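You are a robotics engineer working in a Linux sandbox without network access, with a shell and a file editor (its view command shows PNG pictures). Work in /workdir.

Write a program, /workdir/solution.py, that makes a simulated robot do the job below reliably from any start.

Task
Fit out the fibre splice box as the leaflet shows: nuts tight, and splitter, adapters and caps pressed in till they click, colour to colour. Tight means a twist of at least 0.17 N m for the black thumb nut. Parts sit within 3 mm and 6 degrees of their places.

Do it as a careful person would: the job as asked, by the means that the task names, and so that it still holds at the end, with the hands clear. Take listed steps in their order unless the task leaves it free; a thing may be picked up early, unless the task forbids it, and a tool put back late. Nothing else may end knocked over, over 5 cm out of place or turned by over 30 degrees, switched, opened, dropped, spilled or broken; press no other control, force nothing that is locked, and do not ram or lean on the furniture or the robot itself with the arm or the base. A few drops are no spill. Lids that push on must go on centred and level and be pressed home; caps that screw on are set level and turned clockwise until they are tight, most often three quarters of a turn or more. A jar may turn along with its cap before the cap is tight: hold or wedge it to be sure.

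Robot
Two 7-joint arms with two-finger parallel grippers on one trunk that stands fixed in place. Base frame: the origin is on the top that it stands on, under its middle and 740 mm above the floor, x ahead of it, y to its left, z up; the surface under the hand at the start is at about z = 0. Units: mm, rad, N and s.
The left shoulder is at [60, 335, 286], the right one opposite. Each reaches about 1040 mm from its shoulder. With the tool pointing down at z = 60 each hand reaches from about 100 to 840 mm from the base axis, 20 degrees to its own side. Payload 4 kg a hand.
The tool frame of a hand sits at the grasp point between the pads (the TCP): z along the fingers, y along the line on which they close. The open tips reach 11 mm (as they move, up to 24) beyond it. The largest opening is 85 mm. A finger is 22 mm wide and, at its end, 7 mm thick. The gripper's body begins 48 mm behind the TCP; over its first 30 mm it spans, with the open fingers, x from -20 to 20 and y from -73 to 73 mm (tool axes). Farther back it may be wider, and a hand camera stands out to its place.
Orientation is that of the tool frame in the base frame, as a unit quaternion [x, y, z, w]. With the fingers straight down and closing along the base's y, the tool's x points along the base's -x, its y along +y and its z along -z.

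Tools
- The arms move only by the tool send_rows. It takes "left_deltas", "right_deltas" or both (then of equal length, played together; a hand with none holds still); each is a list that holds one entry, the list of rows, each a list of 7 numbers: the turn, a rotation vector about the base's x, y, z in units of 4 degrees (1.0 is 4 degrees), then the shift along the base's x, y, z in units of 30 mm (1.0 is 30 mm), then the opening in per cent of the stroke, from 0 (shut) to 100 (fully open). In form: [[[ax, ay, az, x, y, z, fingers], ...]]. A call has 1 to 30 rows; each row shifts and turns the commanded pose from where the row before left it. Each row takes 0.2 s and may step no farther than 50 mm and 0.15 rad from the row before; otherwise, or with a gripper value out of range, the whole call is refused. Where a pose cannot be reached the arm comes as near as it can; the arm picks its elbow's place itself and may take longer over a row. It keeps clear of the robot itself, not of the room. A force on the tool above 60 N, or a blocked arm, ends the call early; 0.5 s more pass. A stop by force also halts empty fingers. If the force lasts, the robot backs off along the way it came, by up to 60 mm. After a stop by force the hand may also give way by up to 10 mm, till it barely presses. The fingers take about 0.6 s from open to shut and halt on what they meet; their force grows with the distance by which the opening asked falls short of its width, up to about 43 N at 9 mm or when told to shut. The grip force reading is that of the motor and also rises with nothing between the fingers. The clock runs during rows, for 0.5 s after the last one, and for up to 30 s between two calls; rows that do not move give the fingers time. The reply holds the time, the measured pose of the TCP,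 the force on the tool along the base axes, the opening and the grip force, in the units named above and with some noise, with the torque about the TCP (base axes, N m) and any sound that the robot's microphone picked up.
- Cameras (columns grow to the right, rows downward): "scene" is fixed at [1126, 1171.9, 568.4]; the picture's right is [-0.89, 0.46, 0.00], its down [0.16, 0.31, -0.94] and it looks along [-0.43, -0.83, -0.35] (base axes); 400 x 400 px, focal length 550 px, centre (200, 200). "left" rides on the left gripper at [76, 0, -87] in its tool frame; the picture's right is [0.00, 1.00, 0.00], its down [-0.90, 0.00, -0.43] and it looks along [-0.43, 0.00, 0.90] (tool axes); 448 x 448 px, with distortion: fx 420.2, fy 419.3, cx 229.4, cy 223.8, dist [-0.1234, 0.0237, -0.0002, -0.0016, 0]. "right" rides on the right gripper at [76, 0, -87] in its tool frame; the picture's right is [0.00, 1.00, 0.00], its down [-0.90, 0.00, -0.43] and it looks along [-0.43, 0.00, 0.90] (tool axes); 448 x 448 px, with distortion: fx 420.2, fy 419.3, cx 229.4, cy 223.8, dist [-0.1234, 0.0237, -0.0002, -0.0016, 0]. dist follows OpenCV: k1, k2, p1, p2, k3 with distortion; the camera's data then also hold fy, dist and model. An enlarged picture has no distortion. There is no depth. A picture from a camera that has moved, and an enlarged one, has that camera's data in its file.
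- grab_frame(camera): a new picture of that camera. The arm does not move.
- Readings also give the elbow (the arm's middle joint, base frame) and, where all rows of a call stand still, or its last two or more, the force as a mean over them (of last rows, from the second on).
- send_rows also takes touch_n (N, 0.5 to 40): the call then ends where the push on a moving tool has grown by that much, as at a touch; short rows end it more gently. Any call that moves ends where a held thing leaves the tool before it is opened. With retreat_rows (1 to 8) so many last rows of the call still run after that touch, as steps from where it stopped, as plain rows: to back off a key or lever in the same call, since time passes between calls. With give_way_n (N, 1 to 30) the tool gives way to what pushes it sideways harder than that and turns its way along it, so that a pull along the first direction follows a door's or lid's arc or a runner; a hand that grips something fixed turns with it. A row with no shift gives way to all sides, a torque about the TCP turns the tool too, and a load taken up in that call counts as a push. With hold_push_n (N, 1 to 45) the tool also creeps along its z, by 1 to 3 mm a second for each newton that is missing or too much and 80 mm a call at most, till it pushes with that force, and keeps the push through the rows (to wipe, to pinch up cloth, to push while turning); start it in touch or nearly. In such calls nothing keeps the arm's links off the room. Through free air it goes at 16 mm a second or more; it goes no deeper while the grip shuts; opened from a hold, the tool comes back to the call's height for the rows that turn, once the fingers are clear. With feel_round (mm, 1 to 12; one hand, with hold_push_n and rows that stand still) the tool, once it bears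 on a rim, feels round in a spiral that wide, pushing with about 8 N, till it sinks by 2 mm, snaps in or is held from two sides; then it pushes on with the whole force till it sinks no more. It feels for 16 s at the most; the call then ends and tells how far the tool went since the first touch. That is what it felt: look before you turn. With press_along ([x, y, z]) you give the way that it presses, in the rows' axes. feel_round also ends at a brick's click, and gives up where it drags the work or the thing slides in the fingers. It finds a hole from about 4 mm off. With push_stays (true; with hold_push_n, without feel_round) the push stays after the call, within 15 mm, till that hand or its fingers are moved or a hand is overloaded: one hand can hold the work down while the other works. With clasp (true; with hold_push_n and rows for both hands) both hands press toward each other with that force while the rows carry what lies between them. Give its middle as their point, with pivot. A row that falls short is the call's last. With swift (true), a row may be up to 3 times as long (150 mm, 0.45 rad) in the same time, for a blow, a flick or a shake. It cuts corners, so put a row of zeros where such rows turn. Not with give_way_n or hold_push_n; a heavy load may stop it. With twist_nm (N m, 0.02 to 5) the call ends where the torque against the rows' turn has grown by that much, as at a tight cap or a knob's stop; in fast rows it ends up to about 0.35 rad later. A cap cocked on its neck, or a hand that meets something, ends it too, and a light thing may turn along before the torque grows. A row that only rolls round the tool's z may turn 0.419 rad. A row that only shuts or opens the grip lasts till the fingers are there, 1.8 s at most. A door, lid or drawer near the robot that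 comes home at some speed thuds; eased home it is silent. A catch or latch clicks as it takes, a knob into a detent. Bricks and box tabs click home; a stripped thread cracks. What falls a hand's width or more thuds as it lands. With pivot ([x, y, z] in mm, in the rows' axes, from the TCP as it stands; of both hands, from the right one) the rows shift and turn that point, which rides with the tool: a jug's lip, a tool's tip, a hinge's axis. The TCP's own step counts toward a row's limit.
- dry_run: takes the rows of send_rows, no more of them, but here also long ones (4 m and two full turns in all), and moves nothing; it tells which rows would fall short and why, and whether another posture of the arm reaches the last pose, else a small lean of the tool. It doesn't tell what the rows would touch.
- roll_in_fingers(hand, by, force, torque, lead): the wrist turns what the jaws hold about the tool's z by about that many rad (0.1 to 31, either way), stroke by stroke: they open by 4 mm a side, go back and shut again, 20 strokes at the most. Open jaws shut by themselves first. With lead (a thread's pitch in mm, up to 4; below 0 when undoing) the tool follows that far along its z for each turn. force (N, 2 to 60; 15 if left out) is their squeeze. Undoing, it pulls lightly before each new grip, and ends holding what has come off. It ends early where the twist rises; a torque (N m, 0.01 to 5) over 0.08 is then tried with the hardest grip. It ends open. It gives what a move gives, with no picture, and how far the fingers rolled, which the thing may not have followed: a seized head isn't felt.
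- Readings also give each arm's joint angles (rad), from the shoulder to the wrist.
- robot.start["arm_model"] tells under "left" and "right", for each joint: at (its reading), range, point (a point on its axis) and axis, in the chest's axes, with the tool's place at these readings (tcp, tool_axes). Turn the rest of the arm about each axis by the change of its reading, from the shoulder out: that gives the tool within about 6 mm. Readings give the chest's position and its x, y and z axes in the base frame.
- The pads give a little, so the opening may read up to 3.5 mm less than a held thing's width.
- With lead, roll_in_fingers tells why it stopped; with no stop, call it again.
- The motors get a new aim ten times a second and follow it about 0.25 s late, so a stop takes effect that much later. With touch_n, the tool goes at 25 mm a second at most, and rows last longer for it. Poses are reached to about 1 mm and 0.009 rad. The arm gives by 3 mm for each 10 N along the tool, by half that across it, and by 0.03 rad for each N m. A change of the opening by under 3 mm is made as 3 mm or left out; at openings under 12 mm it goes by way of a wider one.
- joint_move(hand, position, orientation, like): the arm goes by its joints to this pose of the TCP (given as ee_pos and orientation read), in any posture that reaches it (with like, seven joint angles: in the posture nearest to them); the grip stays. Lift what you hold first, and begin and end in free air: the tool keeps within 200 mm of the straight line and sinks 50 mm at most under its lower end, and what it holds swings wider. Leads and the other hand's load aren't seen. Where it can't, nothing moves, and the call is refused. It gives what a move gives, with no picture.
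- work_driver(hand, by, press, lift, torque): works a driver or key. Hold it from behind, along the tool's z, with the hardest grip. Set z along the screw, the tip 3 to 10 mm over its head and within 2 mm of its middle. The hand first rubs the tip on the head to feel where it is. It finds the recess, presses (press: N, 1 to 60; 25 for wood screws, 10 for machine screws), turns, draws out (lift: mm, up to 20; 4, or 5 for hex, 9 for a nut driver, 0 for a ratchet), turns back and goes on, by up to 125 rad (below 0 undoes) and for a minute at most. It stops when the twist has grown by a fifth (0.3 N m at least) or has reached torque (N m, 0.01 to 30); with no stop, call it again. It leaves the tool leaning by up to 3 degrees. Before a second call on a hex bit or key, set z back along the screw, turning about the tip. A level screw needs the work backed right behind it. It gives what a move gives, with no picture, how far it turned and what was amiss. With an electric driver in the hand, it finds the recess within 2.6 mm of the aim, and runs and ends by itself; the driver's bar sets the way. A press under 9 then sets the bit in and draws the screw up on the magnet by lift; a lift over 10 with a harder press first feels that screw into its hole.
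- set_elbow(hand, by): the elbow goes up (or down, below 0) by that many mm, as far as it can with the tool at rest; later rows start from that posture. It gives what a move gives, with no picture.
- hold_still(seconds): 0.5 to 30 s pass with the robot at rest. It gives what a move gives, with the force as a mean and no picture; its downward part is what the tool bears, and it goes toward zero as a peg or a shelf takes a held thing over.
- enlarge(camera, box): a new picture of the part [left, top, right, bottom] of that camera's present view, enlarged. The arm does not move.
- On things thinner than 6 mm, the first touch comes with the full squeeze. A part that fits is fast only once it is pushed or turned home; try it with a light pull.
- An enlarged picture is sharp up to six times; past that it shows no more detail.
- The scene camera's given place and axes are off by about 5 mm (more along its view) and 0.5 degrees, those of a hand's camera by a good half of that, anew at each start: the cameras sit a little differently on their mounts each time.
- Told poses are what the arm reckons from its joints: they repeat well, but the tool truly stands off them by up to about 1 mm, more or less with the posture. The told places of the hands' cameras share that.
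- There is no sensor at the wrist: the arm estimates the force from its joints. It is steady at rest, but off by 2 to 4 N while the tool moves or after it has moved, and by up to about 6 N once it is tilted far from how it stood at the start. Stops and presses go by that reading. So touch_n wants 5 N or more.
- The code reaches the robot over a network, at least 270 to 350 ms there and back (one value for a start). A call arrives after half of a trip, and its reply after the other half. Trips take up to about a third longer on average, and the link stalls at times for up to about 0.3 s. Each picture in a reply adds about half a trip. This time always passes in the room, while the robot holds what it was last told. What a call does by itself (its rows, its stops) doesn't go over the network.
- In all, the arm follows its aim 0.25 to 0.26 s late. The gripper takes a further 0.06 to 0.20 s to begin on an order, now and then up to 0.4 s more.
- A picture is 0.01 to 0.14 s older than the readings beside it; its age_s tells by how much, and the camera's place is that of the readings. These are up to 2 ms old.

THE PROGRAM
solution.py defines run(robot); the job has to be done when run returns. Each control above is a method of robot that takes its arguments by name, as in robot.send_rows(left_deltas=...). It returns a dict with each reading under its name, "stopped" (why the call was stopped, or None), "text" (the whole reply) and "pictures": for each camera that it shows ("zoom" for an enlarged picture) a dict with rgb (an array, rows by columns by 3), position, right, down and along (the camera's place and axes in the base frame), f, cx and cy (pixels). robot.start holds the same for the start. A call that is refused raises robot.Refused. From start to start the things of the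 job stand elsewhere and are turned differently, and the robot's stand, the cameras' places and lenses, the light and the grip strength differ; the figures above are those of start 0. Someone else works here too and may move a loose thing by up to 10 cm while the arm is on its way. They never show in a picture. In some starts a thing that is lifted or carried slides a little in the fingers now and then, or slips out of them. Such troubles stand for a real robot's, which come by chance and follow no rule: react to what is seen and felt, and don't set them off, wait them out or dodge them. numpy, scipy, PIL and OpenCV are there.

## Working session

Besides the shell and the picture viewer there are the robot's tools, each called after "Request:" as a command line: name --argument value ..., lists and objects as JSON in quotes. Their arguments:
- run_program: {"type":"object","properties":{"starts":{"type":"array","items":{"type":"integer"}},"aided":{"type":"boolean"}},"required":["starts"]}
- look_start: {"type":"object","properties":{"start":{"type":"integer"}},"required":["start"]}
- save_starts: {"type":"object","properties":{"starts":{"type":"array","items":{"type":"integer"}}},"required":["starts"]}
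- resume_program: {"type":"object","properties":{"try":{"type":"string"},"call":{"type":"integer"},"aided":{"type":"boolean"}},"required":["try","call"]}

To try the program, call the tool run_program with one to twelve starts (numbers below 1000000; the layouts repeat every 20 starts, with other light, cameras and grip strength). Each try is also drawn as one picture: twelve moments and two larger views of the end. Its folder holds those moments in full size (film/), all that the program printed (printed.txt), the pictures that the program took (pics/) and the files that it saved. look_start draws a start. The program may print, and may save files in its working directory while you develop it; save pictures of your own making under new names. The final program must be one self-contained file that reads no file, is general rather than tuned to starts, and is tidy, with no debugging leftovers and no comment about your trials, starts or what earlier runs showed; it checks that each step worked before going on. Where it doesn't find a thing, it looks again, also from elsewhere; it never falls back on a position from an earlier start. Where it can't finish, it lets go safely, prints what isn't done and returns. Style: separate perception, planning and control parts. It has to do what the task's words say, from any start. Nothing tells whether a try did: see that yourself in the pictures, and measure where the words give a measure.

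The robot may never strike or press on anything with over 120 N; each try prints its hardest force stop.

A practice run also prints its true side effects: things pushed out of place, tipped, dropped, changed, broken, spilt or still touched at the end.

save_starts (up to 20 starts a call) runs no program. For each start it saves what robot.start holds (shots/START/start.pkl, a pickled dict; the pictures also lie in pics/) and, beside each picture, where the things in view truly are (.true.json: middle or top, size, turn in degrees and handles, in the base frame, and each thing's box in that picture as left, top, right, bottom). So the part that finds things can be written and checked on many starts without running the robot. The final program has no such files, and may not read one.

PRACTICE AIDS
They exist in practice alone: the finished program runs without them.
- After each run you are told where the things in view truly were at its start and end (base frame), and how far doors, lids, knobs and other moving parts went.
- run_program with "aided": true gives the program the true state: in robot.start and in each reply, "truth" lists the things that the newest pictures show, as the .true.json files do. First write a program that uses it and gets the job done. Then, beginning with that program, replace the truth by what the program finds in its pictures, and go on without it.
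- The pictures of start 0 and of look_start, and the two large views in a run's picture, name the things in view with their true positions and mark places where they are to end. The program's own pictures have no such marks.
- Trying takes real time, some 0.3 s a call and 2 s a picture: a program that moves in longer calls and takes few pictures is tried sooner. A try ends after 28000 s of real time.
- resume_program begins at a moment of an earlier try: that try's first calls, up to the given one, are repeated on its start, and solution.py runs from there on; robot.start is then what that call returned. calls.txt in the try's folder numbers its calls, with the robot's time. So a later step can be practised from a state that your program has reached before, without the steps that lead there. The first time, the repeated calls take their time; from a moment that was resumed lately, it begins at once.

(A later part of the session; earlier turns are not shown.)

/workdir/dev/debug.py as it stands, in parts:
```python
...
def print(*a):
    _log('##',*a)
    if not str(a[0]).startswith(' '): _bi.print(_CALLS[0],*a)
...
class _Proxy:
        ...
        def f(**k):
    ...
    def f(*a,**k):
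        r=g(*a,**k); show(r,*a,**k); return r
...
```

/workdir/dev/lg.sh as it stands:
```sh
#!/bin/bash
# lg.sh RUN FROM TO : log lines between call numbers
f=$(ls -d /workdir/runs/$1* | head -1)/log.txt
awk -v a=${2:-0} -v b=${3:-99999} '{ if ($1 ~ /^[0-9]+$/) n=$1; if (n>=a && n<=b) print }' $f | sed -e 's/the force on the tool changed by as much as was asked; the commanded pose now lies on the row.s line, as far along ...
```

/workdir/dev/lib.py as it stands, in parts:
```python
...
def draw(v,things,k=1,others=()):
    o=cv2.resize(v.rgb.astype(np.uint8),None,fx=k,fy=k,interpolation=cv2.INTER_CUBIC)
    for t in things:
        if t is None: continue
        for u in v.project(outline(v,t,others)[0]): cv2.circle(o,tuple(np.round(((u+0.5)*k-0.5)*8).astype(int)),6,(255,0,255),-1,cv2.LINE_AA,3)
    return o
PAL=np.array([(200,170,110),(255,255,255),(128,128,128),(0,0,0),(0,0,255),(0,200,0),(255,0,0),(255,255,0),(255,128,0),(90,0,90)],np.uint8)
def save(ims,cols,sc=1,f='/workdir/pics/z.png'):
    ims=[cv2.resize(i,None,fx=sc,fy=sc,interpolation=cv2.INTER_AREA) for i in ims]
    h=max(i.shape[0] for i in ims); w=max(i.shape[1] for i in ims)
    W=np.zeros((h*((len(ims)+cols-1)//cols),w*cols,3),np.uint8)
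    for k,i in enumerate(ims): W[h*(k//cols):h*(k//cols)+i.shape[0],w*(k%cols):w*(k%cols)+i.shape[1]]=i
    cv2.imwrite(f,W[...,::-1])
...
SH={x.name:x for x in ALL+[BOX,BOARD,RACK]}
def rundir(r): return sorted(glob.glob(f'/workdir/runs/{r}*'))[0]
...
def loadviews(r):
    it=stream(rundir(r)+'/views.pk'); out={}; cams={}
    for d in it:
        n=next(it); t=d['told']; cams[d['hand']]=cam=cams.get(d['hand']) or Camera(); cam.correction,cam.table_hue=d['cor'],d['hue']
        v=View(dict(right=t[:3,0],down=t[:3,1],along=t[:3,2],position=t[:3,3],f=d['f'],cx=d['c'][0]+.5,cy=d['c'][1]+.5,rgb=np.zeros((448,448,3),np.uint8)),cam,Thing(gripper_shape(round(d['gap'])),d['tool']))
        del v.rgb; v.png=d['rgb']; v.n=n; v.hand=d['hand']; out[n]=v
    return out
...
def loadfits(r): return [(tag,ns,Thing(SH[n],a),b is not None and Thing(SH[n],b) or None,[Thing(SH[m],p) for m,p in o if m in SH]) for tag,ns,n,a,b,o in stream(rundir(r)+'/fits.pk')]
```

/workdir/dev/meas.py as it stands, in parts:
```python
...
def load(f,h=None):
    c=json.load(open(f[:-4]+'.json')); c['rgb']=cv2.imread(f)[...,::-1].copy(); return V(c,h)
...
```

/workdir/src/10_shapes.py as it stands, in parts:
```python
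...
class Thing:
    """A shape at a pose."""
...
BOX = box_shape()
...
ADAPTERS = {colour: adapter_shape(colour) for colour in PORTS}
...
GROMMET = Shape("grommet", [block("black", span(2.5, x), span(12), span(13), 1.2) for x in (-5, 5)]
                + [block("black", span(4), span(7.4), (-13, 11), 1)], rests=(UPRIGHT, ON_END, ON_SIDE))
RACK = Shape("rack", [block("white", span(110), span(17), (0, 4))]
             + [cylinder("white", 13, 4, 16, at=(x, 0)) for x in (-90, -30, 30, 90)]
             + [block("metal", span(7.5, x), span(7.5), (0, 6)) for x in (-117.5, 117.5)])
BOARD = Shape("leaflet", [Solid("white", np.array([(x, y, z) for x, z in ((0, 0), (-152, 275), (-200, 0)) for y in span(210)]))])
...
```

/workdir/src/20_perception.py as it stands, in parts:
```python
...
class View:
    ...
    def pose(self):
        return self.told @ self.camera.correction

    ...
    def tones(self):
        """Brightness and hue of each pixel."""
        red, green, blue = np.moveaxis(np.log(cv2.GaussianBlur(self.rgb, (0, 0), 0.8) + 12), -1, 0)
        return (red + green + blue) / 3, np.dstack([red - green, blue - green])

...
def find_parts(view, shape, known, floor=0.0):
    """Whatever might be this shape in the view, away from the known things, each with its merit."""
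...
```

```bash
cd /workdir && W=260 dev/lg.sh 020_start56 352 445 | grep -v "  err" 
```

```text
352 879s l 4  [283.9, 181.8, 127.2] F [-0.9, -0.4, -1.3] gap 85.2 0.0
   recognise [350, 353] grommet [323.3 183.   12.9] grommet (323.0,181.8,12.6 y64.1 z[0. 0. 1.])
356 883s l 4  [317.4, 169.7, 92.0] F [-0.9, 1.9, 0.1] gap 38.4 0.1
357 884s l 2  [318.5, 174.0, 70.6] F [-0.1, -0.9, 0.6] gap 38.4 0.0
358 887s l 8 {'touch_n': 8} [321.2, 177.4, 43.0] F [-0.8, 0.4, 0.7] gap 38.4 0.1
359 888s l 1  [321.2, 177.4, 43.1] F [-0.7, 0.5, 0.9] gap 24.0 32.5
     fit fit_held 360 [ 0.1 -0.1  0.2] [-0.3  0.   0.1] support 0.96 
   held 360 [ 0.  -0.1 -0.2] [ 0.1  0.3 -0.2] moved 0.2 0.3 (323.1,181.6,12.8 y64.2 z[0.   0.01 1.  ]) [('TRUE', [323.0, 182.0, 13.0], -116.0, 0)]
361 890s l 4  [321.5, 178.1, 98.6] F [0.5, -0.7, -1.3] gap 24.0 32.6
363 898s l 30  [494.6, -155.4, 125.1] F [-0.1, 2.3, -0.7] gap 24.0 33.3
364 899s l 1  [494.7, -155.4, 124.7] F [-0.1, 1.9, -0.8] gap 24.0 33.0
     fit fit_held 365 [-0.1  0.9  0.1] [ 3.5  0.1 -0.1] support 0.39 
   held 365 [-2.1 -0.1 -0.2] [-0.   3.5  0.1] moved 2.1 3.5 (495.1,-162.3,95.1 y-88.4 z[-0.   -0.06  1.  ]) [('TRUE', [495.0, -160.0, 90.0], 92.0, 0)]
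     fit measure_box 366 [-0.   0.5 -0.5] [ 0.  -0.  -0.5] support 0.98 
367 902s l 4  [493.9, -150.1, 67.5] F [-1.6, 2.2, 3.7] gap 24.0 33.0
368 903s l 15 {'touch_n': 8} [493.6, -150.2, 67.5] F [-1.1, 1.3, 0.6] gap 24.0 32.9 stopped in row 3: TOUCH
369 906s l 16 {'touch_n': 12.0} [492.7, -152.5, 54.0] F [-1.2, 1.1, 0.2] gap 24.0 33.4 stopped in row 11: TOUCH
370 908s l 2  [493.0, -151.6, 65.4] F [-0.6, -1.5, -3.3] gap 24.0 32.6
371 910s l 14 {'touch_n': 8} [493.3, -151.4, 56.5] F [-0.8, -3.5, -0.2] gap 24.0 33.2 stopped in row 7: TOUCH
372 912s l 12 {'touch_n': 12.0} [493.3, -151.3, 56.4] F [-0.9, -5.0, -0.3] gap 24.0 32.8 stopped in row 5: TOUCH
373 913s l 2  [494.2, -148.0, 65.8] F [0.6, 1.5, -1.0] gap 0.0 26.5 stopped in row 2: the held thing left the tool; the commanded pose is now the measured one
## Trying again: the grommet left the fingers.
375 915s l 4  [493.1, -133.4, 123.4] F [-0.4, 0.5, -0.9] gap 0.0 26.9
377 921s l 23  [470.0, 479.7, 320.8] F [0.1, 0.0, -0.9] gap 0.0 26.5
379 924s r 10  [494.3, -156.5, 270.6] F [-0.5, 0.8, 0.5] gap 85.2 0.0
382 928s r 10  [494.0, -155.8, 269.6] F [-1.2, 0.9, -0.3] gap 85.2 0.1
   stock [380, 383] 0 []
385 932s r 10  [469.8, -480.4, 320.4] F [-1.6, 1.4, 0.1] gap 85.2 0.1
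388 936s l 10  [561.9, 254.1, 116.2] F [-1.2, 0.1, -0.3] gap 85.2 0.0
391 938s l 4  [631.9, 251.4, 115.2] F [-2.1, 0.8, -1.1] gap 85.2 0.1
   recognise [389, 392] grommet [597.  253.2  13. ] grommet (596.8,252.9,12.9 y-3.3 z[ 0. -0.  1.])
395 942s l 4  [596.4, 252.3, 80.3] F [0.4, -0.1, 0.3] gap 28.8 0.1
396 943s l 2  [597.4, 252.7, 59.0] F [-0.7, -0.2, -0.8] gap 28.8 0.2
397 945s l 8 {'touch_n': 8} [597.2, 252.6, 30.3] F [-0.7, -0.2, 0.9] gap 28.8 0.1
398 947s l 1  [597.3, 252.7, 30.6] F [-0.6, -0.2, 1.0] gap 14.9 32.8
     fit fit_held 399 [ 0.  -0.3  0.2] [-0.  -0.1  0.1] support 0.81 
   held 399 [-0.2 -0.5 -0.2] [ 0.1  0.  -0.1] moved 0.6 0.1 (597.4,253.1,13.0 y-3.1 z[-0. -0.  1.]) [('TRUE', [597.0, 253.0, 13.0], -3.0, 0)]
400 949s l 4  [596.9, 253.0, 86.1] F [1.1, 1.4, -0.4] gap 14.9 32.7
402 953s l 14  [493.8, -160.1, 124.8] F [-0.5, 0.3, -1.6] gap 14.9 32.4
     fit fit_held 403 [ 0.3 -0.1  0.1] [0.  0.2 0.2] support 0.64 
   held 403 [ 0.3 -0.4 -0.1] [ 0.  -0.2 -0.2] moved 0.5 0.2 (493.6,-159.7,107.3 y91.3 z[0.01 0.   1.  ]) [('TRUE', [494.0, -160.0, 108.0], 91.0, 0), ('TRUE', [493.0, -159.0, 19.0], 92.0, 0)]
     fit measure_box 404 [0.4 0.7 0.1] [ 0. -0. -0.] support 0.95 
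405 956s l 4  [493.7, -159.9, 62.0] F [-4.1, 4.1, 12.4] gap 14.9 33.3
406 957s l 15 {'touch_n': 8} [493.9, -159.4, 61.9] F [-1.4, 1.2, 2.7] gap 14.9 32.9 stopped in row 3: TOUCH
407 959s l 18 {'touch_n': 12.0} [494.4, -159.5, 62.4] F [-1.7, 1.3, 1.6] gap 14.9 32.4 stopped in row 4: TOUCH
408 960s l 2  [494.8, -159.7, 62.1] F [-4.9, 4.1, 12.1] gap 14.9 32.3
409 961s l 15 {'touch_n': 8} [495.3, -158.8, 62.0] F [-2.0, 1.7, 1.4] gap 14.9 32.7 stopped in row 3: TOUCH
410 963s l 18 {'touch_n': 12.0} [494.4, -158.6, 62.1] F [-0.9, 0.7, 0.3] gap 14.9 33.0 stopped in row 5: TOUCH
411 964s l 2  [494.4, -158.7, 61.9] F [-2.6, 3.7, 10.8] gap 14.9 33.1
412 966s l 15 {'touch_n': 8} [492.8, -157.9, 62.1] F [-3.0, 1.5, 0.9] gap 14.9 32.6 stopped in row 3: TOUCH
413 967s l 16 {'touch_n': 12.0} [492.9, -159.2, 62.0] F [-2.3, 1.5, 0.7] gap 14.9 33.4 stopped in row 3: TOUCH
414 968s l 2  [493.0, -158.9, 61.8] F [-3.4, 1.6, 8.8] gap 14.9 33.0
415 970s l 15 {'touch_n': 8} [493.2, -158.8, 62.0] F [-2.2, 0.7, 0.5] gap 14.9 32.9 stopped in row 3: TOUCH
416 972s l 18 {'touch_n': 12.0} [493.8, -158.0, 62.2] F [-2.5, 0.6, 0.8] gap 14.9 32.9 stopped in row 4: TOUCH
417 973s l 2  [494.2, -158.3, 62.0] F [-5.1, 5.4, 11.5] gap 14.9 33.0
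418 974s l 15 {'touch_n': 8} [494.5, -159.6, 62.1] F [-1.8, 1.8, 0.1] gap 14.9 32.9 stopped in row 3: TOUCH
419 976s l 16 {'touch_n': 12.0} [492.7, -159.3, 62.1] F [-1.4, 0.9, 0.7] gap 14.9 32.4 stopped in row 4: TOUCH
420 977s l 4  [492.2, -159.9, 125.0] F [-0.4, 0.1, 0.7] gap 14.9 32.5
422 979s l 3  [493.7, -159.5, 124.5] F [-0.9, 0.5, 0.4] gap 14.9 32.5
     fit fit_held 423 [0.3 0.1 0.1] [-0.7  0.5  0.6] support 0.78 
   held 423 [-0.2 -0.1 -0.1] [-0.7 -0.5  1. ] moved 0.2 0.8 (493.5,-159.1,107.0 y90.5 z[0.01 0.02 1.  ]) [('TRUE', [494.0, -160.0, 108.0], 91.0, 0), ('TRUE', [494.0, -160.0, 19.0], 92.0, 0)]
     fit measure_box 424 [-0.2 -0.   0.3] [-0. -0.  0.] support 0.95 
425 982s l 4  [493.7, -158.8, 61.8] F [-3.1, 5.0, 11.5] gap 14.9 32.7
426 983s l 15 {'touch_n': 8} [493.7, -158.7, 61.9] F [-1.0, 1.8, 2.0] gap 14.9 32.5 stopped in row 3: TOUCH
427 984s l 18 {'touch_n': 12.0} [493.6, -159.1, 62.0] F [-0.6, 1.4, 1.2] gap 14.9 33.1 stopped in row 3: TOUCH
428 986s l 2  [493.5, -159.3, 62.0] F [-4.6, 4.6, 11.0] gap 14.9 33.3
429 987s l 15 {'touch_n': 8} [494.4, -160.4, 62.0] F [-1.6, 0.3, 1.0] gap 14.9 32.7 stopped in row 3: TOUCH
430 989s l 18 {'touch_n': 12.0} [494.9, -159.1, 62.1] F [-1.5, 0.7, 0.3] gap 14.9 32.6 stopped in row 4: TOUCH
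431 990s l 2  [494.7, -159.4, 61.9] F [-2.2, 3.8, 9.6] gap 14.9 32.7
432 991s l 15 {'touch_n': 8} [493.3, -159.4, 62.0] F [-0.7, 2.0, 0.5] gap 14.9 33.2 stopped in row 3: TOUCH
433 993s l 18 {'touch_n': 12.0} [493.2, -159.6, 62.0] F [-0.6, 1.8, 0.3] gap 14.9 33.1 stopped in row 4: TOUCH
434 994s l 2  [493.5, -159.6, 61.8] F [-2.9, 3.2, 8.9] gap 14.9 33.0
435 996s l 15 {'touch_n': 8} [493.6, -158.8, 61.7] F [-1.6, 1.5, 0.3] gap 14.9 32.3 stopped in row 3: TOUCH
436 997s l 17 {'touch_n': 12.0} [493.7, -158.9, 61.7] F [-1.6, 1.3, -0.4] gap 14.9 32.2 stopped in row 4: TOUCH
437 998s l 2  [493.8, -159.3, 61.5] F [-4.2, 5.2, 9.1] gap 14.9 32.5
438 1000s l 17 {'touch_n': 8} [493.9, -159.7, 62.0] F [-3.3, 0.9, -0.1] gap 14.9 32.3 stopped in row 3: TOUCH
439 1001s l 18 {'touch_n': 12.0} [493.9, -159.9, 62.0] F [-3.1, 0.9, -0.5] gap 14.9 32.5 stopped in row 4: TOUCH
440 1003s l 4  [493.3, -159.6, 125.2] F [-1.1, -0.6, -0.4] gap 14.9 32.9
## Trying again: the grommet does not go in.
442 1007s l 14  [489.7, 279.1, 85.7] F [-1.1, -1.5, -0.1] gap 14.9 32.9
443 1009s l 3  [489.4, 279.5, 49.8] F [-0.2, 0.5, 0.2] gap 14.9 32.8
444 1012s l 11 {'touch_n': 6} [489.5, 279.6, 30.2] F [-1.8, 0.6, -0.2] gap 14.9 32.1 stopped in row 11: TOUCH
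445 1013s l 1  [489.4, 279.6, 30.2] F [-1.7, 0.9, -0.6] gap 26.9 0.1
```

```bash
cd /workdir && W=260 dev/lg.sh 020_start59 412 470 | grep -v "  err" 
```

```text
414 1010s l 4  [502.3, 3.2, 55.8] F [1.5, 1.0, -1.6] gap 14.8 35.7
415 1013s l 14 {'touch_n': 8} [503.4, 2.5, 40.0] F [1.7, 2.0, -0.7] gap 14.8 36.2 stopped in row 10: TOUCH
416 1014s l 1  [503.5, 2.5, 40.1] F [2.6, 2.1, -0.5] gap 22.9 0.0
418 1016s l 5  [492.3, 14.6, 122.8] F [-0.1, 0.5, -2.4] gap 22.9 0.0
     fit measure_box 419 [-0.   0.1  0.1] [ 0.  0. -0.] support 0.83 
     fit is_on_seat 419 [-0.4 -0.2 -0.7] [0.  0.3 0.4] support 0.79 like 1.00
##   DONE grommet 1016
421 1022s l 14  [470.0, 480.1, 319.9] F [0.6, -0.9, -2.5] gap 22.9 0.2
424 1027s r 14  [305.0, -16.0, 113.2] F [-1.4, -1.6, 0.0] gap 85.1 0.2
427 1029s r 4  [261.9, 38.9, 112.9] F [-1.1, -1.2, -1.0] gap 85.1 0.1
   recognise [425, 428] blue adapter [278.6   7.6  12.2] blue adapter (279.1,7.5,12.2 y123.2 z[0.84 0.55 0.  ])
431 1033s r 4  [273.5, 3.8, 78.6] F [-1.8, -1.6, -0.3] gap 38.9 0.1
432 1035s r 2  [273.5, 3.4, 56.0] F [-1.3, -0.8, 0.6] gap 38.9 0.0
433 1037s r 8 {'touch_n': 8} [273.5, 3.9, 28.2] F [-1.4, -0.7, -0.3] gap 38.9 0.1
434 1038s r 1  [273.3, 3.7, 28.0] F [-1.5, -0.6, 0.0] gap 23.3 36.1
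     fit fit_held 435 [ 0.1 -0.2 -0.3] [ 0.3 -0.5 -0. ] support 0.85 
   held 435 [-0.5 -0.3  0.3] [-0.   0.5  0. ] moved 0.6 0.5 (278.5,7.4,11.9 y123.1 z[0.84 0.55 0.01]) [('TRUE', [279.0, 7.0, 12.0], -58.0, 90)]
436 1040s r 4  [274.2, 3.5, 83.4] F [-0.9, -0.9, 0.8] gap 0.0 28.6 stopped in row 4: the held thing left the tool; the commanded pose is now the measured one
## Trying again: the blue adapter left the fingers.
438 1042s r 3  [274.6, 3.4, 124.9] F [-1.3, -1.7, 1.0] gap 0.0 28.5
440 1047s r 15  [470.0, -480.3, 320.3] F [-2.5, -0.6, 0.5] gap 0.0 29.0
442 1051s l 14  [299.7, 7.1, 269.6] F [1.5, -0.3, -2.0] gap 85.1 0.1
445 1055s l 10  [300.0, 7.3, 269.7] F [0.5, -0.5, -2.0] gap 85.1 0.1
   stock [443, 446] 1 [('blue adapter', [280.0, 7.0, 12.0])]
448 1060s l 14  [470.0, 480.1, 320.3] F [0.7, 0.2, -1.4] gap 85.1 0.1
451 1065s r 14  [302.9, -18.7, 113.5] F [-1.9, -0.8, -0.5] gap 85.1 0.0
454 1068s r 4  [266.1, 39.8, 113.9] F [-1.8, -2.0, 0.9] gap 85.1 0.1
   recognise [452, 455] blue adapter [279.6   6.7  12.3] blue adapter (277.6,8.8,11.8 y122.1 z[0.85 0.53 0.  ])
458 1072s r 4  [272.3, 5.2, 78.0] F [-2.1, -1.1, 0.7] gap 38.5 0.0
459 1073s r 2  [271.6, 5.3, 55.4] F [-1.6, -1.2, 0.4] gap 38.5 0.2
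460 1075s r 8 {'touch_n': 8} [272.5, 5.2, 27.9] F [-2.3, -1.8, -1.4] gap 38.5 0.0
461 1076s r 1  [272.6, 5.3, 28.3] F [-2.3, -1.6, -1.1] gap 23.7 35.6
     fit fit_held 462 [-0.1 -0.3  0. ] [ 0.2 -0.4 -0. ] support 0.85 
   held 462 [-0.2  0.2 -0. ] [0.  0.4 0. ] moved 0.3 0.4 (277.6,8.5,11.8 y122.0 z[0.85 0.53 0.01]) [('TRUE', [278.0, 8.0, 12.0], 122.0, 90)]
463 1079s r 4  [272.0, 5.2, 83.0] F [-1.9, -1.6, -0.9] gap 23.7 36.3
465 1084s r 20  [490.7, -256.3, 118.0] F [-0.5, -0.4, 0.2] gap 0.0 28.3 heard: thud stopped in row 19: the held thing left the tool; the commanded pose is now the measured one
## Trying again: the blue adapter left the fingers.
467 1086s r 2  [490.1, -260.6, 123.1] F [-0.8, -0.8, 0.1] gap 0.0 28.8
469 1089s r 12  [470.7, -479.9, 320.5] F [-1.1, -1.6, -0.5] gap 0.0 29.1
```

```bash
cd /workdir && for f in runs/0{17,19,20}_*/log.txt; do grep -B7 "left the tool" $f | grep -v -e "  err" -e "  fit" | cut -c1-130 | sed "s/^/${f:5:11} /" | sed -e 's/F \[[^]]*\]//' | tail -12 ; done | cut -c1-150 | head -70
```

```text
019_start26 221 372s r 8 {'touch_n': 8} [651.7, -308.6, 22.1]  gap 69.9 0.0
019_start26 222 374s r 1  [651.9, -308.7, 22.6]  gap 55.9 37.4
019_start26    held 223 [-0.4  0.1  0.2] [-0.  -0.3 -0.2] moved 0.8 (652.0,-309.8,5.8 y76.4 z[0. 0. 1.]) [('TRUE', [652.0, -309.0, 6.0], 76.0,
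019_start26 224 377s r 4  [652.1, -308.8, 78.0]  gap 9.7 2.4 stopped in row 4 (right hand): the held thing left the tool; 
019_start27 281 793s r 8 {'touch_n': 8} [636.8, -130.9, 26.4]  gap 33.5 0.1
019_start27 282 794s r 1  [636.7, -130.9, 26.2]  gap 20.1 28.7
019_start27    held 283 [-0.3 -0.1  0.3] [0.2 0.6 0.8] moved 0.9 (636.4,-131.2,6.0 y79.1 z[ 0.98 -0.19 -0.  ]) []
019_start27 284 797s r 4  [636.6, -130.8, 81.4]  gap 0.0 23.5 stopped in row 4 (right hand): the held thing left the tool; 
019_start27 --
019_start27 343 893s l 3  [483.3, 17.9, 124.9]  gap 60.1 28.6
019_start27    held 344 [-1.8  0.6  0.2] [0.  1.3 0.2] moved 2.7 (481.3,17.8,107.0 y84.8 z[-0.02  0.    1.  ]) []
019_start27 ## Trying again: the splitter has slid in the fingers.
019_start27 346 898s l 13  [550.4, 280.2, 83.1]  gap 60.1 28.5
019_start27 347 899s l 3  [549.9, 279.7, 47.8]  gap 21.7 2.8 stopped in row 3 (left hand): the held thing left the tool; th
019_start36 189 304s r 8 {'touch_n': 8} [490.3, -260.3, 28.8]  gap 26.1 0.1
019_start36 190 306s r 1  [490.2, -260.2, 28.9]  gap 12.1 36.9
019_start36    held 191 [ 0.2 -0.1 -0.2] [ 0.  -0.1 -0.1] moved 0.5 (490.3,-259.8,1.1 y0.1 z[0. 0. 1.]) [('TRUE', [491.0, -260.0, 9.0], 0.0, 0
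019_start36 192 308s r 4  [490.1, -259.4, 84.5]  gap 0.0 29.6 stopped in row 4 (right hand): the held thing left the tool; t
019_start37 295 777s l 1  [509.4, 305.3, 26.8]  gap 20.0 37.6
019_start37    held 296 [-0.5 -0.3  0.2] [0.  0.7 1. ] moved 1.2 (509.8,305.8,6.4 y102.7 z[0.98 0.22 0.  ]) []
019_start37 297 779s l 4  [509.1, 305.2, 81.8]  gap 20.0 37.8
019_start37 299 784s l 30  [526.6, 300.7, 98.5]  gap 0.0 30.8 stopped in row 16 (left hand): the held thing left the tool; th
019_start39 519 716s l 8 {'touch_n': 8} [490.0, 221.3, 21.6]  gap 69.8 0.1
019_start39 520 717s l 1  [490.2, 221.3, 21.9]  gap 56.2 29.2
019_start39    held 521 [-0.2 -0.3 -0.4] [-0.  0.  0.] moved 0.6 (490.4,221.1,5.3 y29.7 z[ 0.  0. -1.]) [('TRUE', [490.0, 222.0, 6.0], -150.0,
019_start39 522 720s l 4  [491.0, 220.5, 77.1]  gap 16.0 3.2 stopped in row 4 (left hand): the held thing left the tool; the
019_start39 --
019_start39 704 952s l 8 {'touch_n': 8} [489.7, 220.6, 22.3]  gap 70.6 0.1
019_start39 705 954s l 1  [490.1, 220.4, 22.5]  gap 56.2 28.6
019_start39    held 706 [-0.4  0.3  0.1] [ 0.  -0.   0.1] moved 0.6 (489.5,219.8,5.6 y30.0 z[ 0.  0. -1.]) [('TRUE', [489.0, 221.0, 6.0], -150
019_start39 707 956s l 4  [489.9, 220.1, 77.2]  gap 32.0 2.7 stopped in row 4 (left hand): the held thing left the tool; the
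020_start56 188 290s l 1  [457.8, 273.6, 26.4]  gap 23.5 33.2
020_start56    held 189 [ 0.4 -0.1 -0.2] [ 0.1 -0.1 -1.9] moved 0.5 0.2 (458.0,273.7,7.2 y1.8 z[ 0. -0.  1.]) []
020_start56 190 292s l 4  [457.4, 273.7, 81.5]  gap 23.5 32.4
020_start56 192 295s l 12  [441.8, 39.8, 124.9]  gap 0.0 26.8 heard: thud stopped in row 7 (left hand): the held thing left 
020_start56 --
020_start56 370 908s l 2  [493.0, -151.6, 65.4]  gap 24.0 32.6
020_start56 371 910s l 14 {'touch_n': 8} [493.3, -151.4, 56.5]  gap 24.0 33.2 stopped in row 7 (left hand): the force on t
020_start56 372 912s l 12 {'touch_n': 12.0} [493.3, -151.3, 56.4]  gap 24.0 32.8 stopped in row 5 (left hand): the force o
020_start56 373 913s l 2  [494.2, -148.0, 65.8]  gap 0.0 26.5 stopped in row 2 (left hand): the held thing left the tool; th
020_start59 433 1037s r 8 {'touch_n': 8} [273.5, 3.9, 28.2]  gap 38.9 0.1
020_start59 434 1038s r 1  [273.3, 3.7, 28.0]  gap 23.3 36.1
020_start59    held 435 [-0.5 -0.3  0.3] [-0.   0.5  0. ] moved 0.6 0.5 (278.5,7.4,11.9 y123.1 z[0.84 0.55 0.01]) [('TRUE', [279.0, 7.0, 12.0]
020_start59 436 1040s r 4  [274.2, 3.5, 83.4]  gap 0.0 28.6 stopped in row 4 (right hand): the held thing left the tool; th
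020_start59 --
020_start59 461 1076s r 1  [272.6, 5.3, 28.3]  gap 23.7 35.6
020_start59    held 462 [-0.2  0.2 -0. ] [0.  0.4 0. ] moved 0.3 0.4 (277.6,8.5,11.8 y122.0 z[0.85 0.53 0.01]) [('TRUE', [278.0, 8.0, 12.0], 1
020_start59 463 1079s r 4  [272.0, 5.2, 83.0]  gap 23.7 36.3
020_start59 465 1084s r 20  [490.7, -256.3, 118.0]  gap 0.0 28.3 heard: thud stopped in row 19 (right hand): the held thingsed: -e expression #1, char 17: unknown option to 's'
sed: -e expression #1, char 17: unknown option to 's'
sed: -e expression #1, char 17: unknown option to 's'
sed: -e expression #1, char 17: unknown option to 's'
sed: -e expression #1, char 17: unknown option to 's'
sed: -e expression #1, char 17: unknown option to 's'
```

```bash
cd /workdir && W=220 dev/lg.sh 020_start44 486 545 | grep -v "  err"; echo; W=220 dev/lg.sh 020_start57 358 372 | grep -v "  err"; echo;  W=220 dev/lg.sh 020_start58 148 162 | grep -v "  err"
```

```text
486 1086s r 13 {'touch_n': 8} [575.7, 6.3, 70.6] F [0.3, 0.2, 2.0] gap 13.6 35.3 stopped in row 9: TOUCH
487 1087s r 2  [575.7, 6.3, 70.6] F [-1.7, -1.3, 8.2] gap 13.6 35.5
488 1088s r 2  [575.5, 5.8, 68.1] F [-0.9, 1.6, 8.6] gap 13.6 36.1
489 1090s r 2  [575.4, 5.8, 67.8] F [-1.8, 0.1, 14.2] gap 13.6 36.2
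490 1091s r 2  [575.3, 5.9, 67.1] F [-2.6, -1.0, 19.2] gap 13.6 36.2
491 1092s r 2  [575.5, 6.0, 66.3] F [-4.2, -0.1, 23.5] gap 13.6 36.5
492 1093s r 2  [574.9, 5.7, 62.1] F [-1.2, 0.5, 21.5] gap 13.6 35.6 heard: snap
493 1094s r 2  [575.3, 5.9, 62.1] F [-4.7, 1.8, 1.0] gap 13.6 36.2
494 1096s r 1  [576.5, 5.4, 62.3] F [-3.5, 2.1, 1.1] gap 22.4 0.0
496 1098s r 4  [576.1, 5.7, 137.7] F [-0.4, 3.0, -0.4] gap 22.4 0.0
     fit measure_box 497 [ 0.2  0.  -0.1] [-0. -0. -0.] support 0.89 
     fit is_on_seat 497 [-0.1 -0.1 -0.2] [-0.1 -0.1 -0.1] support 0.80 like 0.96
##   DONE red adapter 1098
499 1103s r 14  [469.8, -480.0, 319.7] F [-0.7, 1.4, -0.1] gap 22.4 0.1
## Trying again: the yellow adapter cannot be taken hold of.
   stock [] 0 []
501 1109s l 11  [420.1, 119.5, 339.9] F [-0.5, 2.0, -3.5] gap 85.2 0.1
504 1113s l 11  [519.6, 0.5, 339.1] F [-2.4, 1.3, -3.2] gap 85.2 0.0
507 1117s l 11  [560.6, 400.0, 340.3] F [-0.5, 0.9, -4.4] gap 85.2 0.1
510 1120s l 5  [470.0, 479.8, 320.8] F [-0.5, -1.0, -4.6] gap 85.2 0.1
512 1123s r 11  [420.0, -120.0, 339.1] F [-1.5, 0.9, 1.0] gap 85.2 0.1
515 1127s r 11  [520.2, -0.5, 340.1] F [-1.3, 1.4, 0.4] gap 85.2 0.0
518 1131s r 11  [559.6, -400.5, 339.8] F [-0.6, 2.8, 0.8] gap 85.2 0.1
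   stock [502, 505, 508, 513, 516, 519] 5 [('blue cap', [667.0, 423.0, 8.0]), ('red cap', [451.0, 232.0, 8.0]), ('yellow cap', [531.0, 151.0, 8.0]), ('green cap', [424.0, 418.0, 8.0]), ('yellow adapter', [-86.0, -328.0, 
521 1136s r 5  [469.9, -480.1, 320.4] F [0.0, 0.6, -0.6] gap 85.2 0.0
522 dry left hand would fall short: row 12, 13, 14, 15, 16, 17 (row 12: the arm would meet the other arm; short by 80.0 mm and 0.105 rad; no clear posture reaches the last pose from here; it does with the tool turned by 
523 dry left hand would fall short: row 12, 13, 14, 15, 16, 17 (row 12: the arm would meet the other arm; short by 80.0 mm and 0.157 rad; no clear posture reaches the last pose from here; it does with the tool turned by 
524 dry left hand would fall short: row 12, 13, 14, 15, 16, 17 (row 12: the arm would meet the other arm; short by 80.0 mm and 0.105 rad; no clear posture reaches the last pose from here; it does with the tool turned by 
525 dry left hand would fall short: row 12, 13, 14, 15, 16, 17 (row 12: the arm would meet the other arm; short by 80.0 mm and 0.157 rad; no clear posture reaches the last pose from here; it does with the tool turned by 
## Trying again: the yellow adapter cannot be taken hold of.
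527 1153s l 11  [390.1, 99.9, 340.6] F [-1.4, 1.8, -2.6] gap 85.2 0.0
530 1158s l 14  [339.6, 30.4, 340.5] F [-0.3, 2.5, -2.8] gap 85.2 0.1
533 1161s l 8  [590.2, 30.6, 340.0] F [-0.8, 0.0, -3.3] gap 85.2 0.0
536 1165s l 8  [599.3, 300.6, 340.1] F [-0.2, 0.3, -3.6] gap 85.2 0.1
539 1169s l 10  [449.7, 329.9, 340.2] F [-0.1, 0.7, -2.9] gap 85.2 0.0
542 1172s l 6  [469.5, 480.4, 320.0] F [-2.7, -0.8, -1.9] gap 85.2 0.1
544 1175s r 11  [389.9, -99.6, 340.1] F [0.0, 0.6, -0.2] gap 85.2 0.0

358 910s l 10  [303.6, 255.8, 126.7] F [-0.8, 0.8, 0.1] gap 85.2 0.1
361 912s l 4  [278.5, 189.6, 126.5] F [-0.1, 1.3, -0.7] gap 85.2 0.0
   recognise [359, 362] grommet [272.4 229.5  13. ] grommet (272.2,229.3,13.0 y159.6 z[ 0. -0.  1.])
365 916s l 4  [284.9, 224.9, 93.0] F [-1.5, -1.1, -0.2] gap 38.5 0.0
366 917s l 2  [280.8, 226.8, 70.8] F [-2.0, -0.6, 0.9] gap 38.5 0.0
367 920s l 8 {'touch_n': 8} [276.1, 227.7, 42.8] F [-0.4, -0.2, -1.0] gap 38.5 0.1
368 921s l 1  [276.3, 227.6, 43.0] F [-0.5, 0.7, -0.5] gap 0.0 30.2
369 922s l 1  [276.2, 227.6, 42.9] F [-0.3, 0.6, -0.4] gap 38.0 0.1
## Trying again: the grommet did not come between the fingers.
371 925s l 5  [289.4, 222.2, 123.8] F [-0.7, -0.2, 0.7] gap 38.0 0.1
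   stock [] 0 []

148 244s r 12  [469.0, -480.6, 319.8] F [-0.1, -0.1, -1.2] gap 64.1 0.2
151 250s l 21  [226.4, -308.2, 114.7] F [0.2, 0.6, -0.5] gap 85.1 0.1
   recognise [152] cover [ 232.7 -343.2    1.9] cover (233.0,-342.4,1.1 y8.6 z[ 0. -0.  1.])
155 253s l 4  [233.1, -342.3, 78.9] F [-1.1, 0.4, -0.4] gap 25.5 0.0
156 255s l 2  [232.9, -343.3, 56.6] F [-1.5, -0.2, 0.4] gap 25.5 0.0
157 257s l 8 {'touch_n': 8} [233.3, -342.3, 28.7] F [-1.5, 0.3, 1.4] gap 25.5 0.1
158 259s l 1  [233.2, -342.3, 28.7] F [-1.7, 0.5, 1.5] gap 0.0 28.7
159 260s l 1  [233.2, -342.3, 28.7] F [-1.6, 0.4, 1.2] gap 26.0 0.1
## Trying again: the cover did not come between the fingers.
161 262s l 5  [233.5, -341.9, 125.3] F [0.6, 0.4, -0.2] gap 26.0 0.2
```

```bash
cd /workdir/dev && grep stock ../runs/020_start44/log.txt | cut -c1-900 | grep -o "yellow adapter[^)]*)"; cat > t7.py <<'E'
from lib import *
V=loadviews('020_start44'); st=[Thing(SH[n],p) for n,p in pickle.load(open(rundir('020_start44')+'/stock519.pk','rb'))]
known=[t for t in st if t.shape in (BOX,BOARD,RACK)]
ims=[]
for n in (502,505,508,513,516,519):
    v=V[n]; f=find_parts(v,ADAPTERS['yellow'],known)
    print(n,[(round(m,2),t.pose[:3,3].round().tolist()) for m,t in f])
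    ims.append(draw(v,[t for m,t in f]))
ims+= [PAL[V[508].labels],PAL[V[519].labels]]
save(ims,4,0.9)
E
python3 t7.py
```

```text
yellow adapter', [-79.0, 414.0, 12.0])
yellow adapter', [-86.0, -328.0, 12.0])
yellow adapter', [591.0, 342.0, 12.0])
502 [(0.47, [534.0, 152.0, 12.0])]
505 [(0.26, [723.0, 24.0, 12.0]), (0.41, [534.0, 143.0, 12.0]), (0.52, [590.0, 341.0, 12.0])]
508 [(0.58, [591.0, 352.0, 12.0]), (0.22, [201.0, 469.0, 12.0]), (0.29, [334.0, 751.0, 12.0])]
513 [(0.39, [-86.0, -331.0, 12.0]), (0.25, [-83.0, -320.0, 18.0]), (0.25, [-85.0, -320.0, 17.0])]
516 []
519 [(0.17, [776.0, -401.0, 12.0]), (0.23, [775.0, -446.0, 12.0])]
```

View /workdir/pics/z.png

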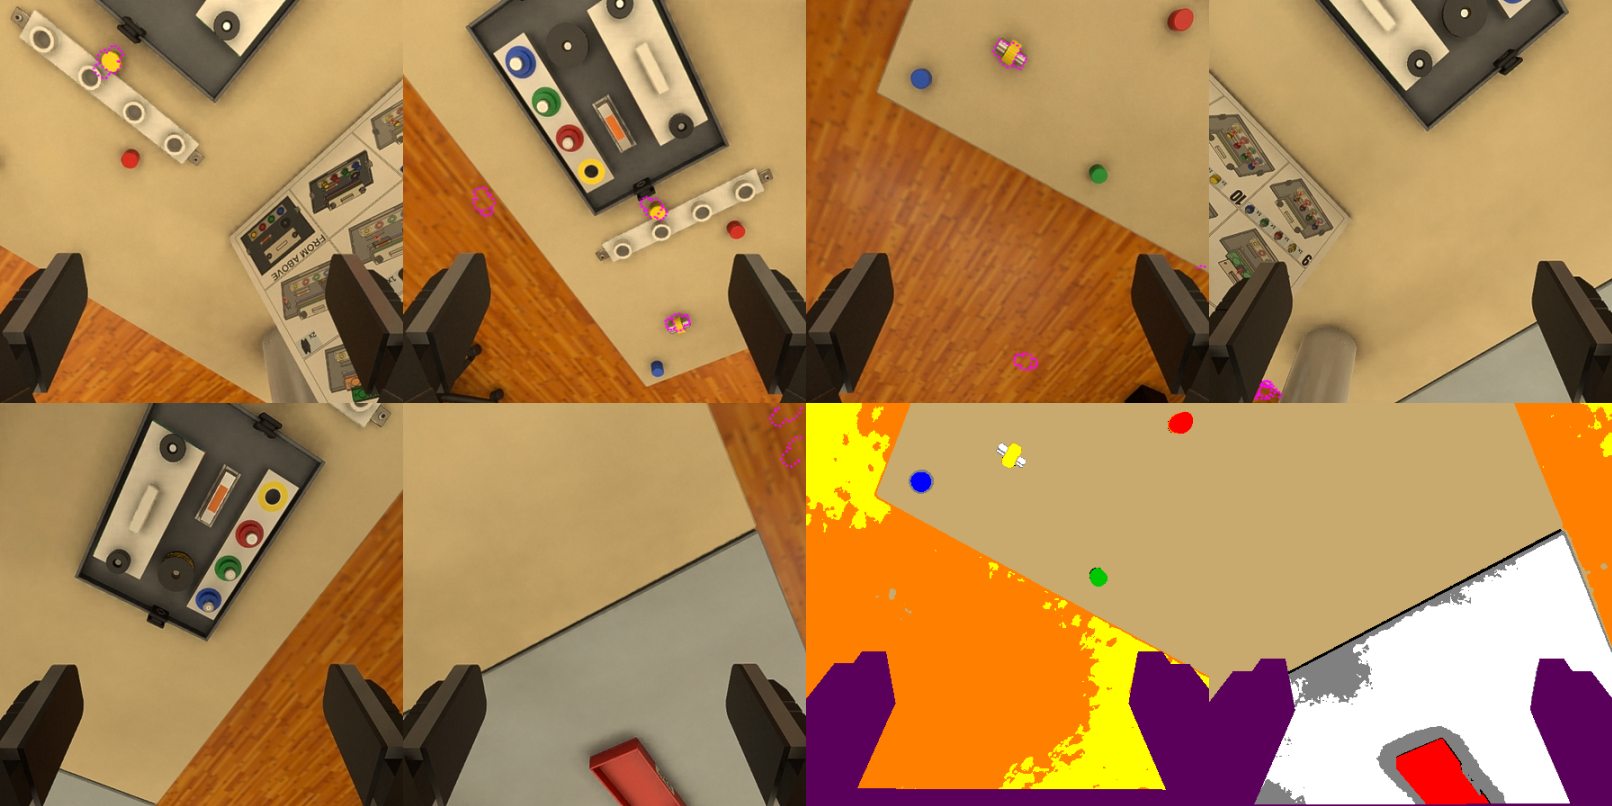

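```bash
cd /workdir/dev && cat > t8.py <<'E'
from lib import *
ims=[];ims2=[]
for r in ('020_start40','020_start49','020_start53','020_start58'):
    V=loadviews(r); F=loadfits(r)
    n=[f[1][0] for f in F if f[0]=='is_on_seat' and f[2].shape is GROMMET][-1]
    v=V[n]; ims.append(v.rgb.astype(np.uint8)); b=v.tones[0]; ims2.append(np.dstack([np.clip((b-3.4)*200,0,255)]*3).astype(np.uint8))
save(ims+ims2,4,0.85)
E
python3 t8.py
```

```text
(no output)
```

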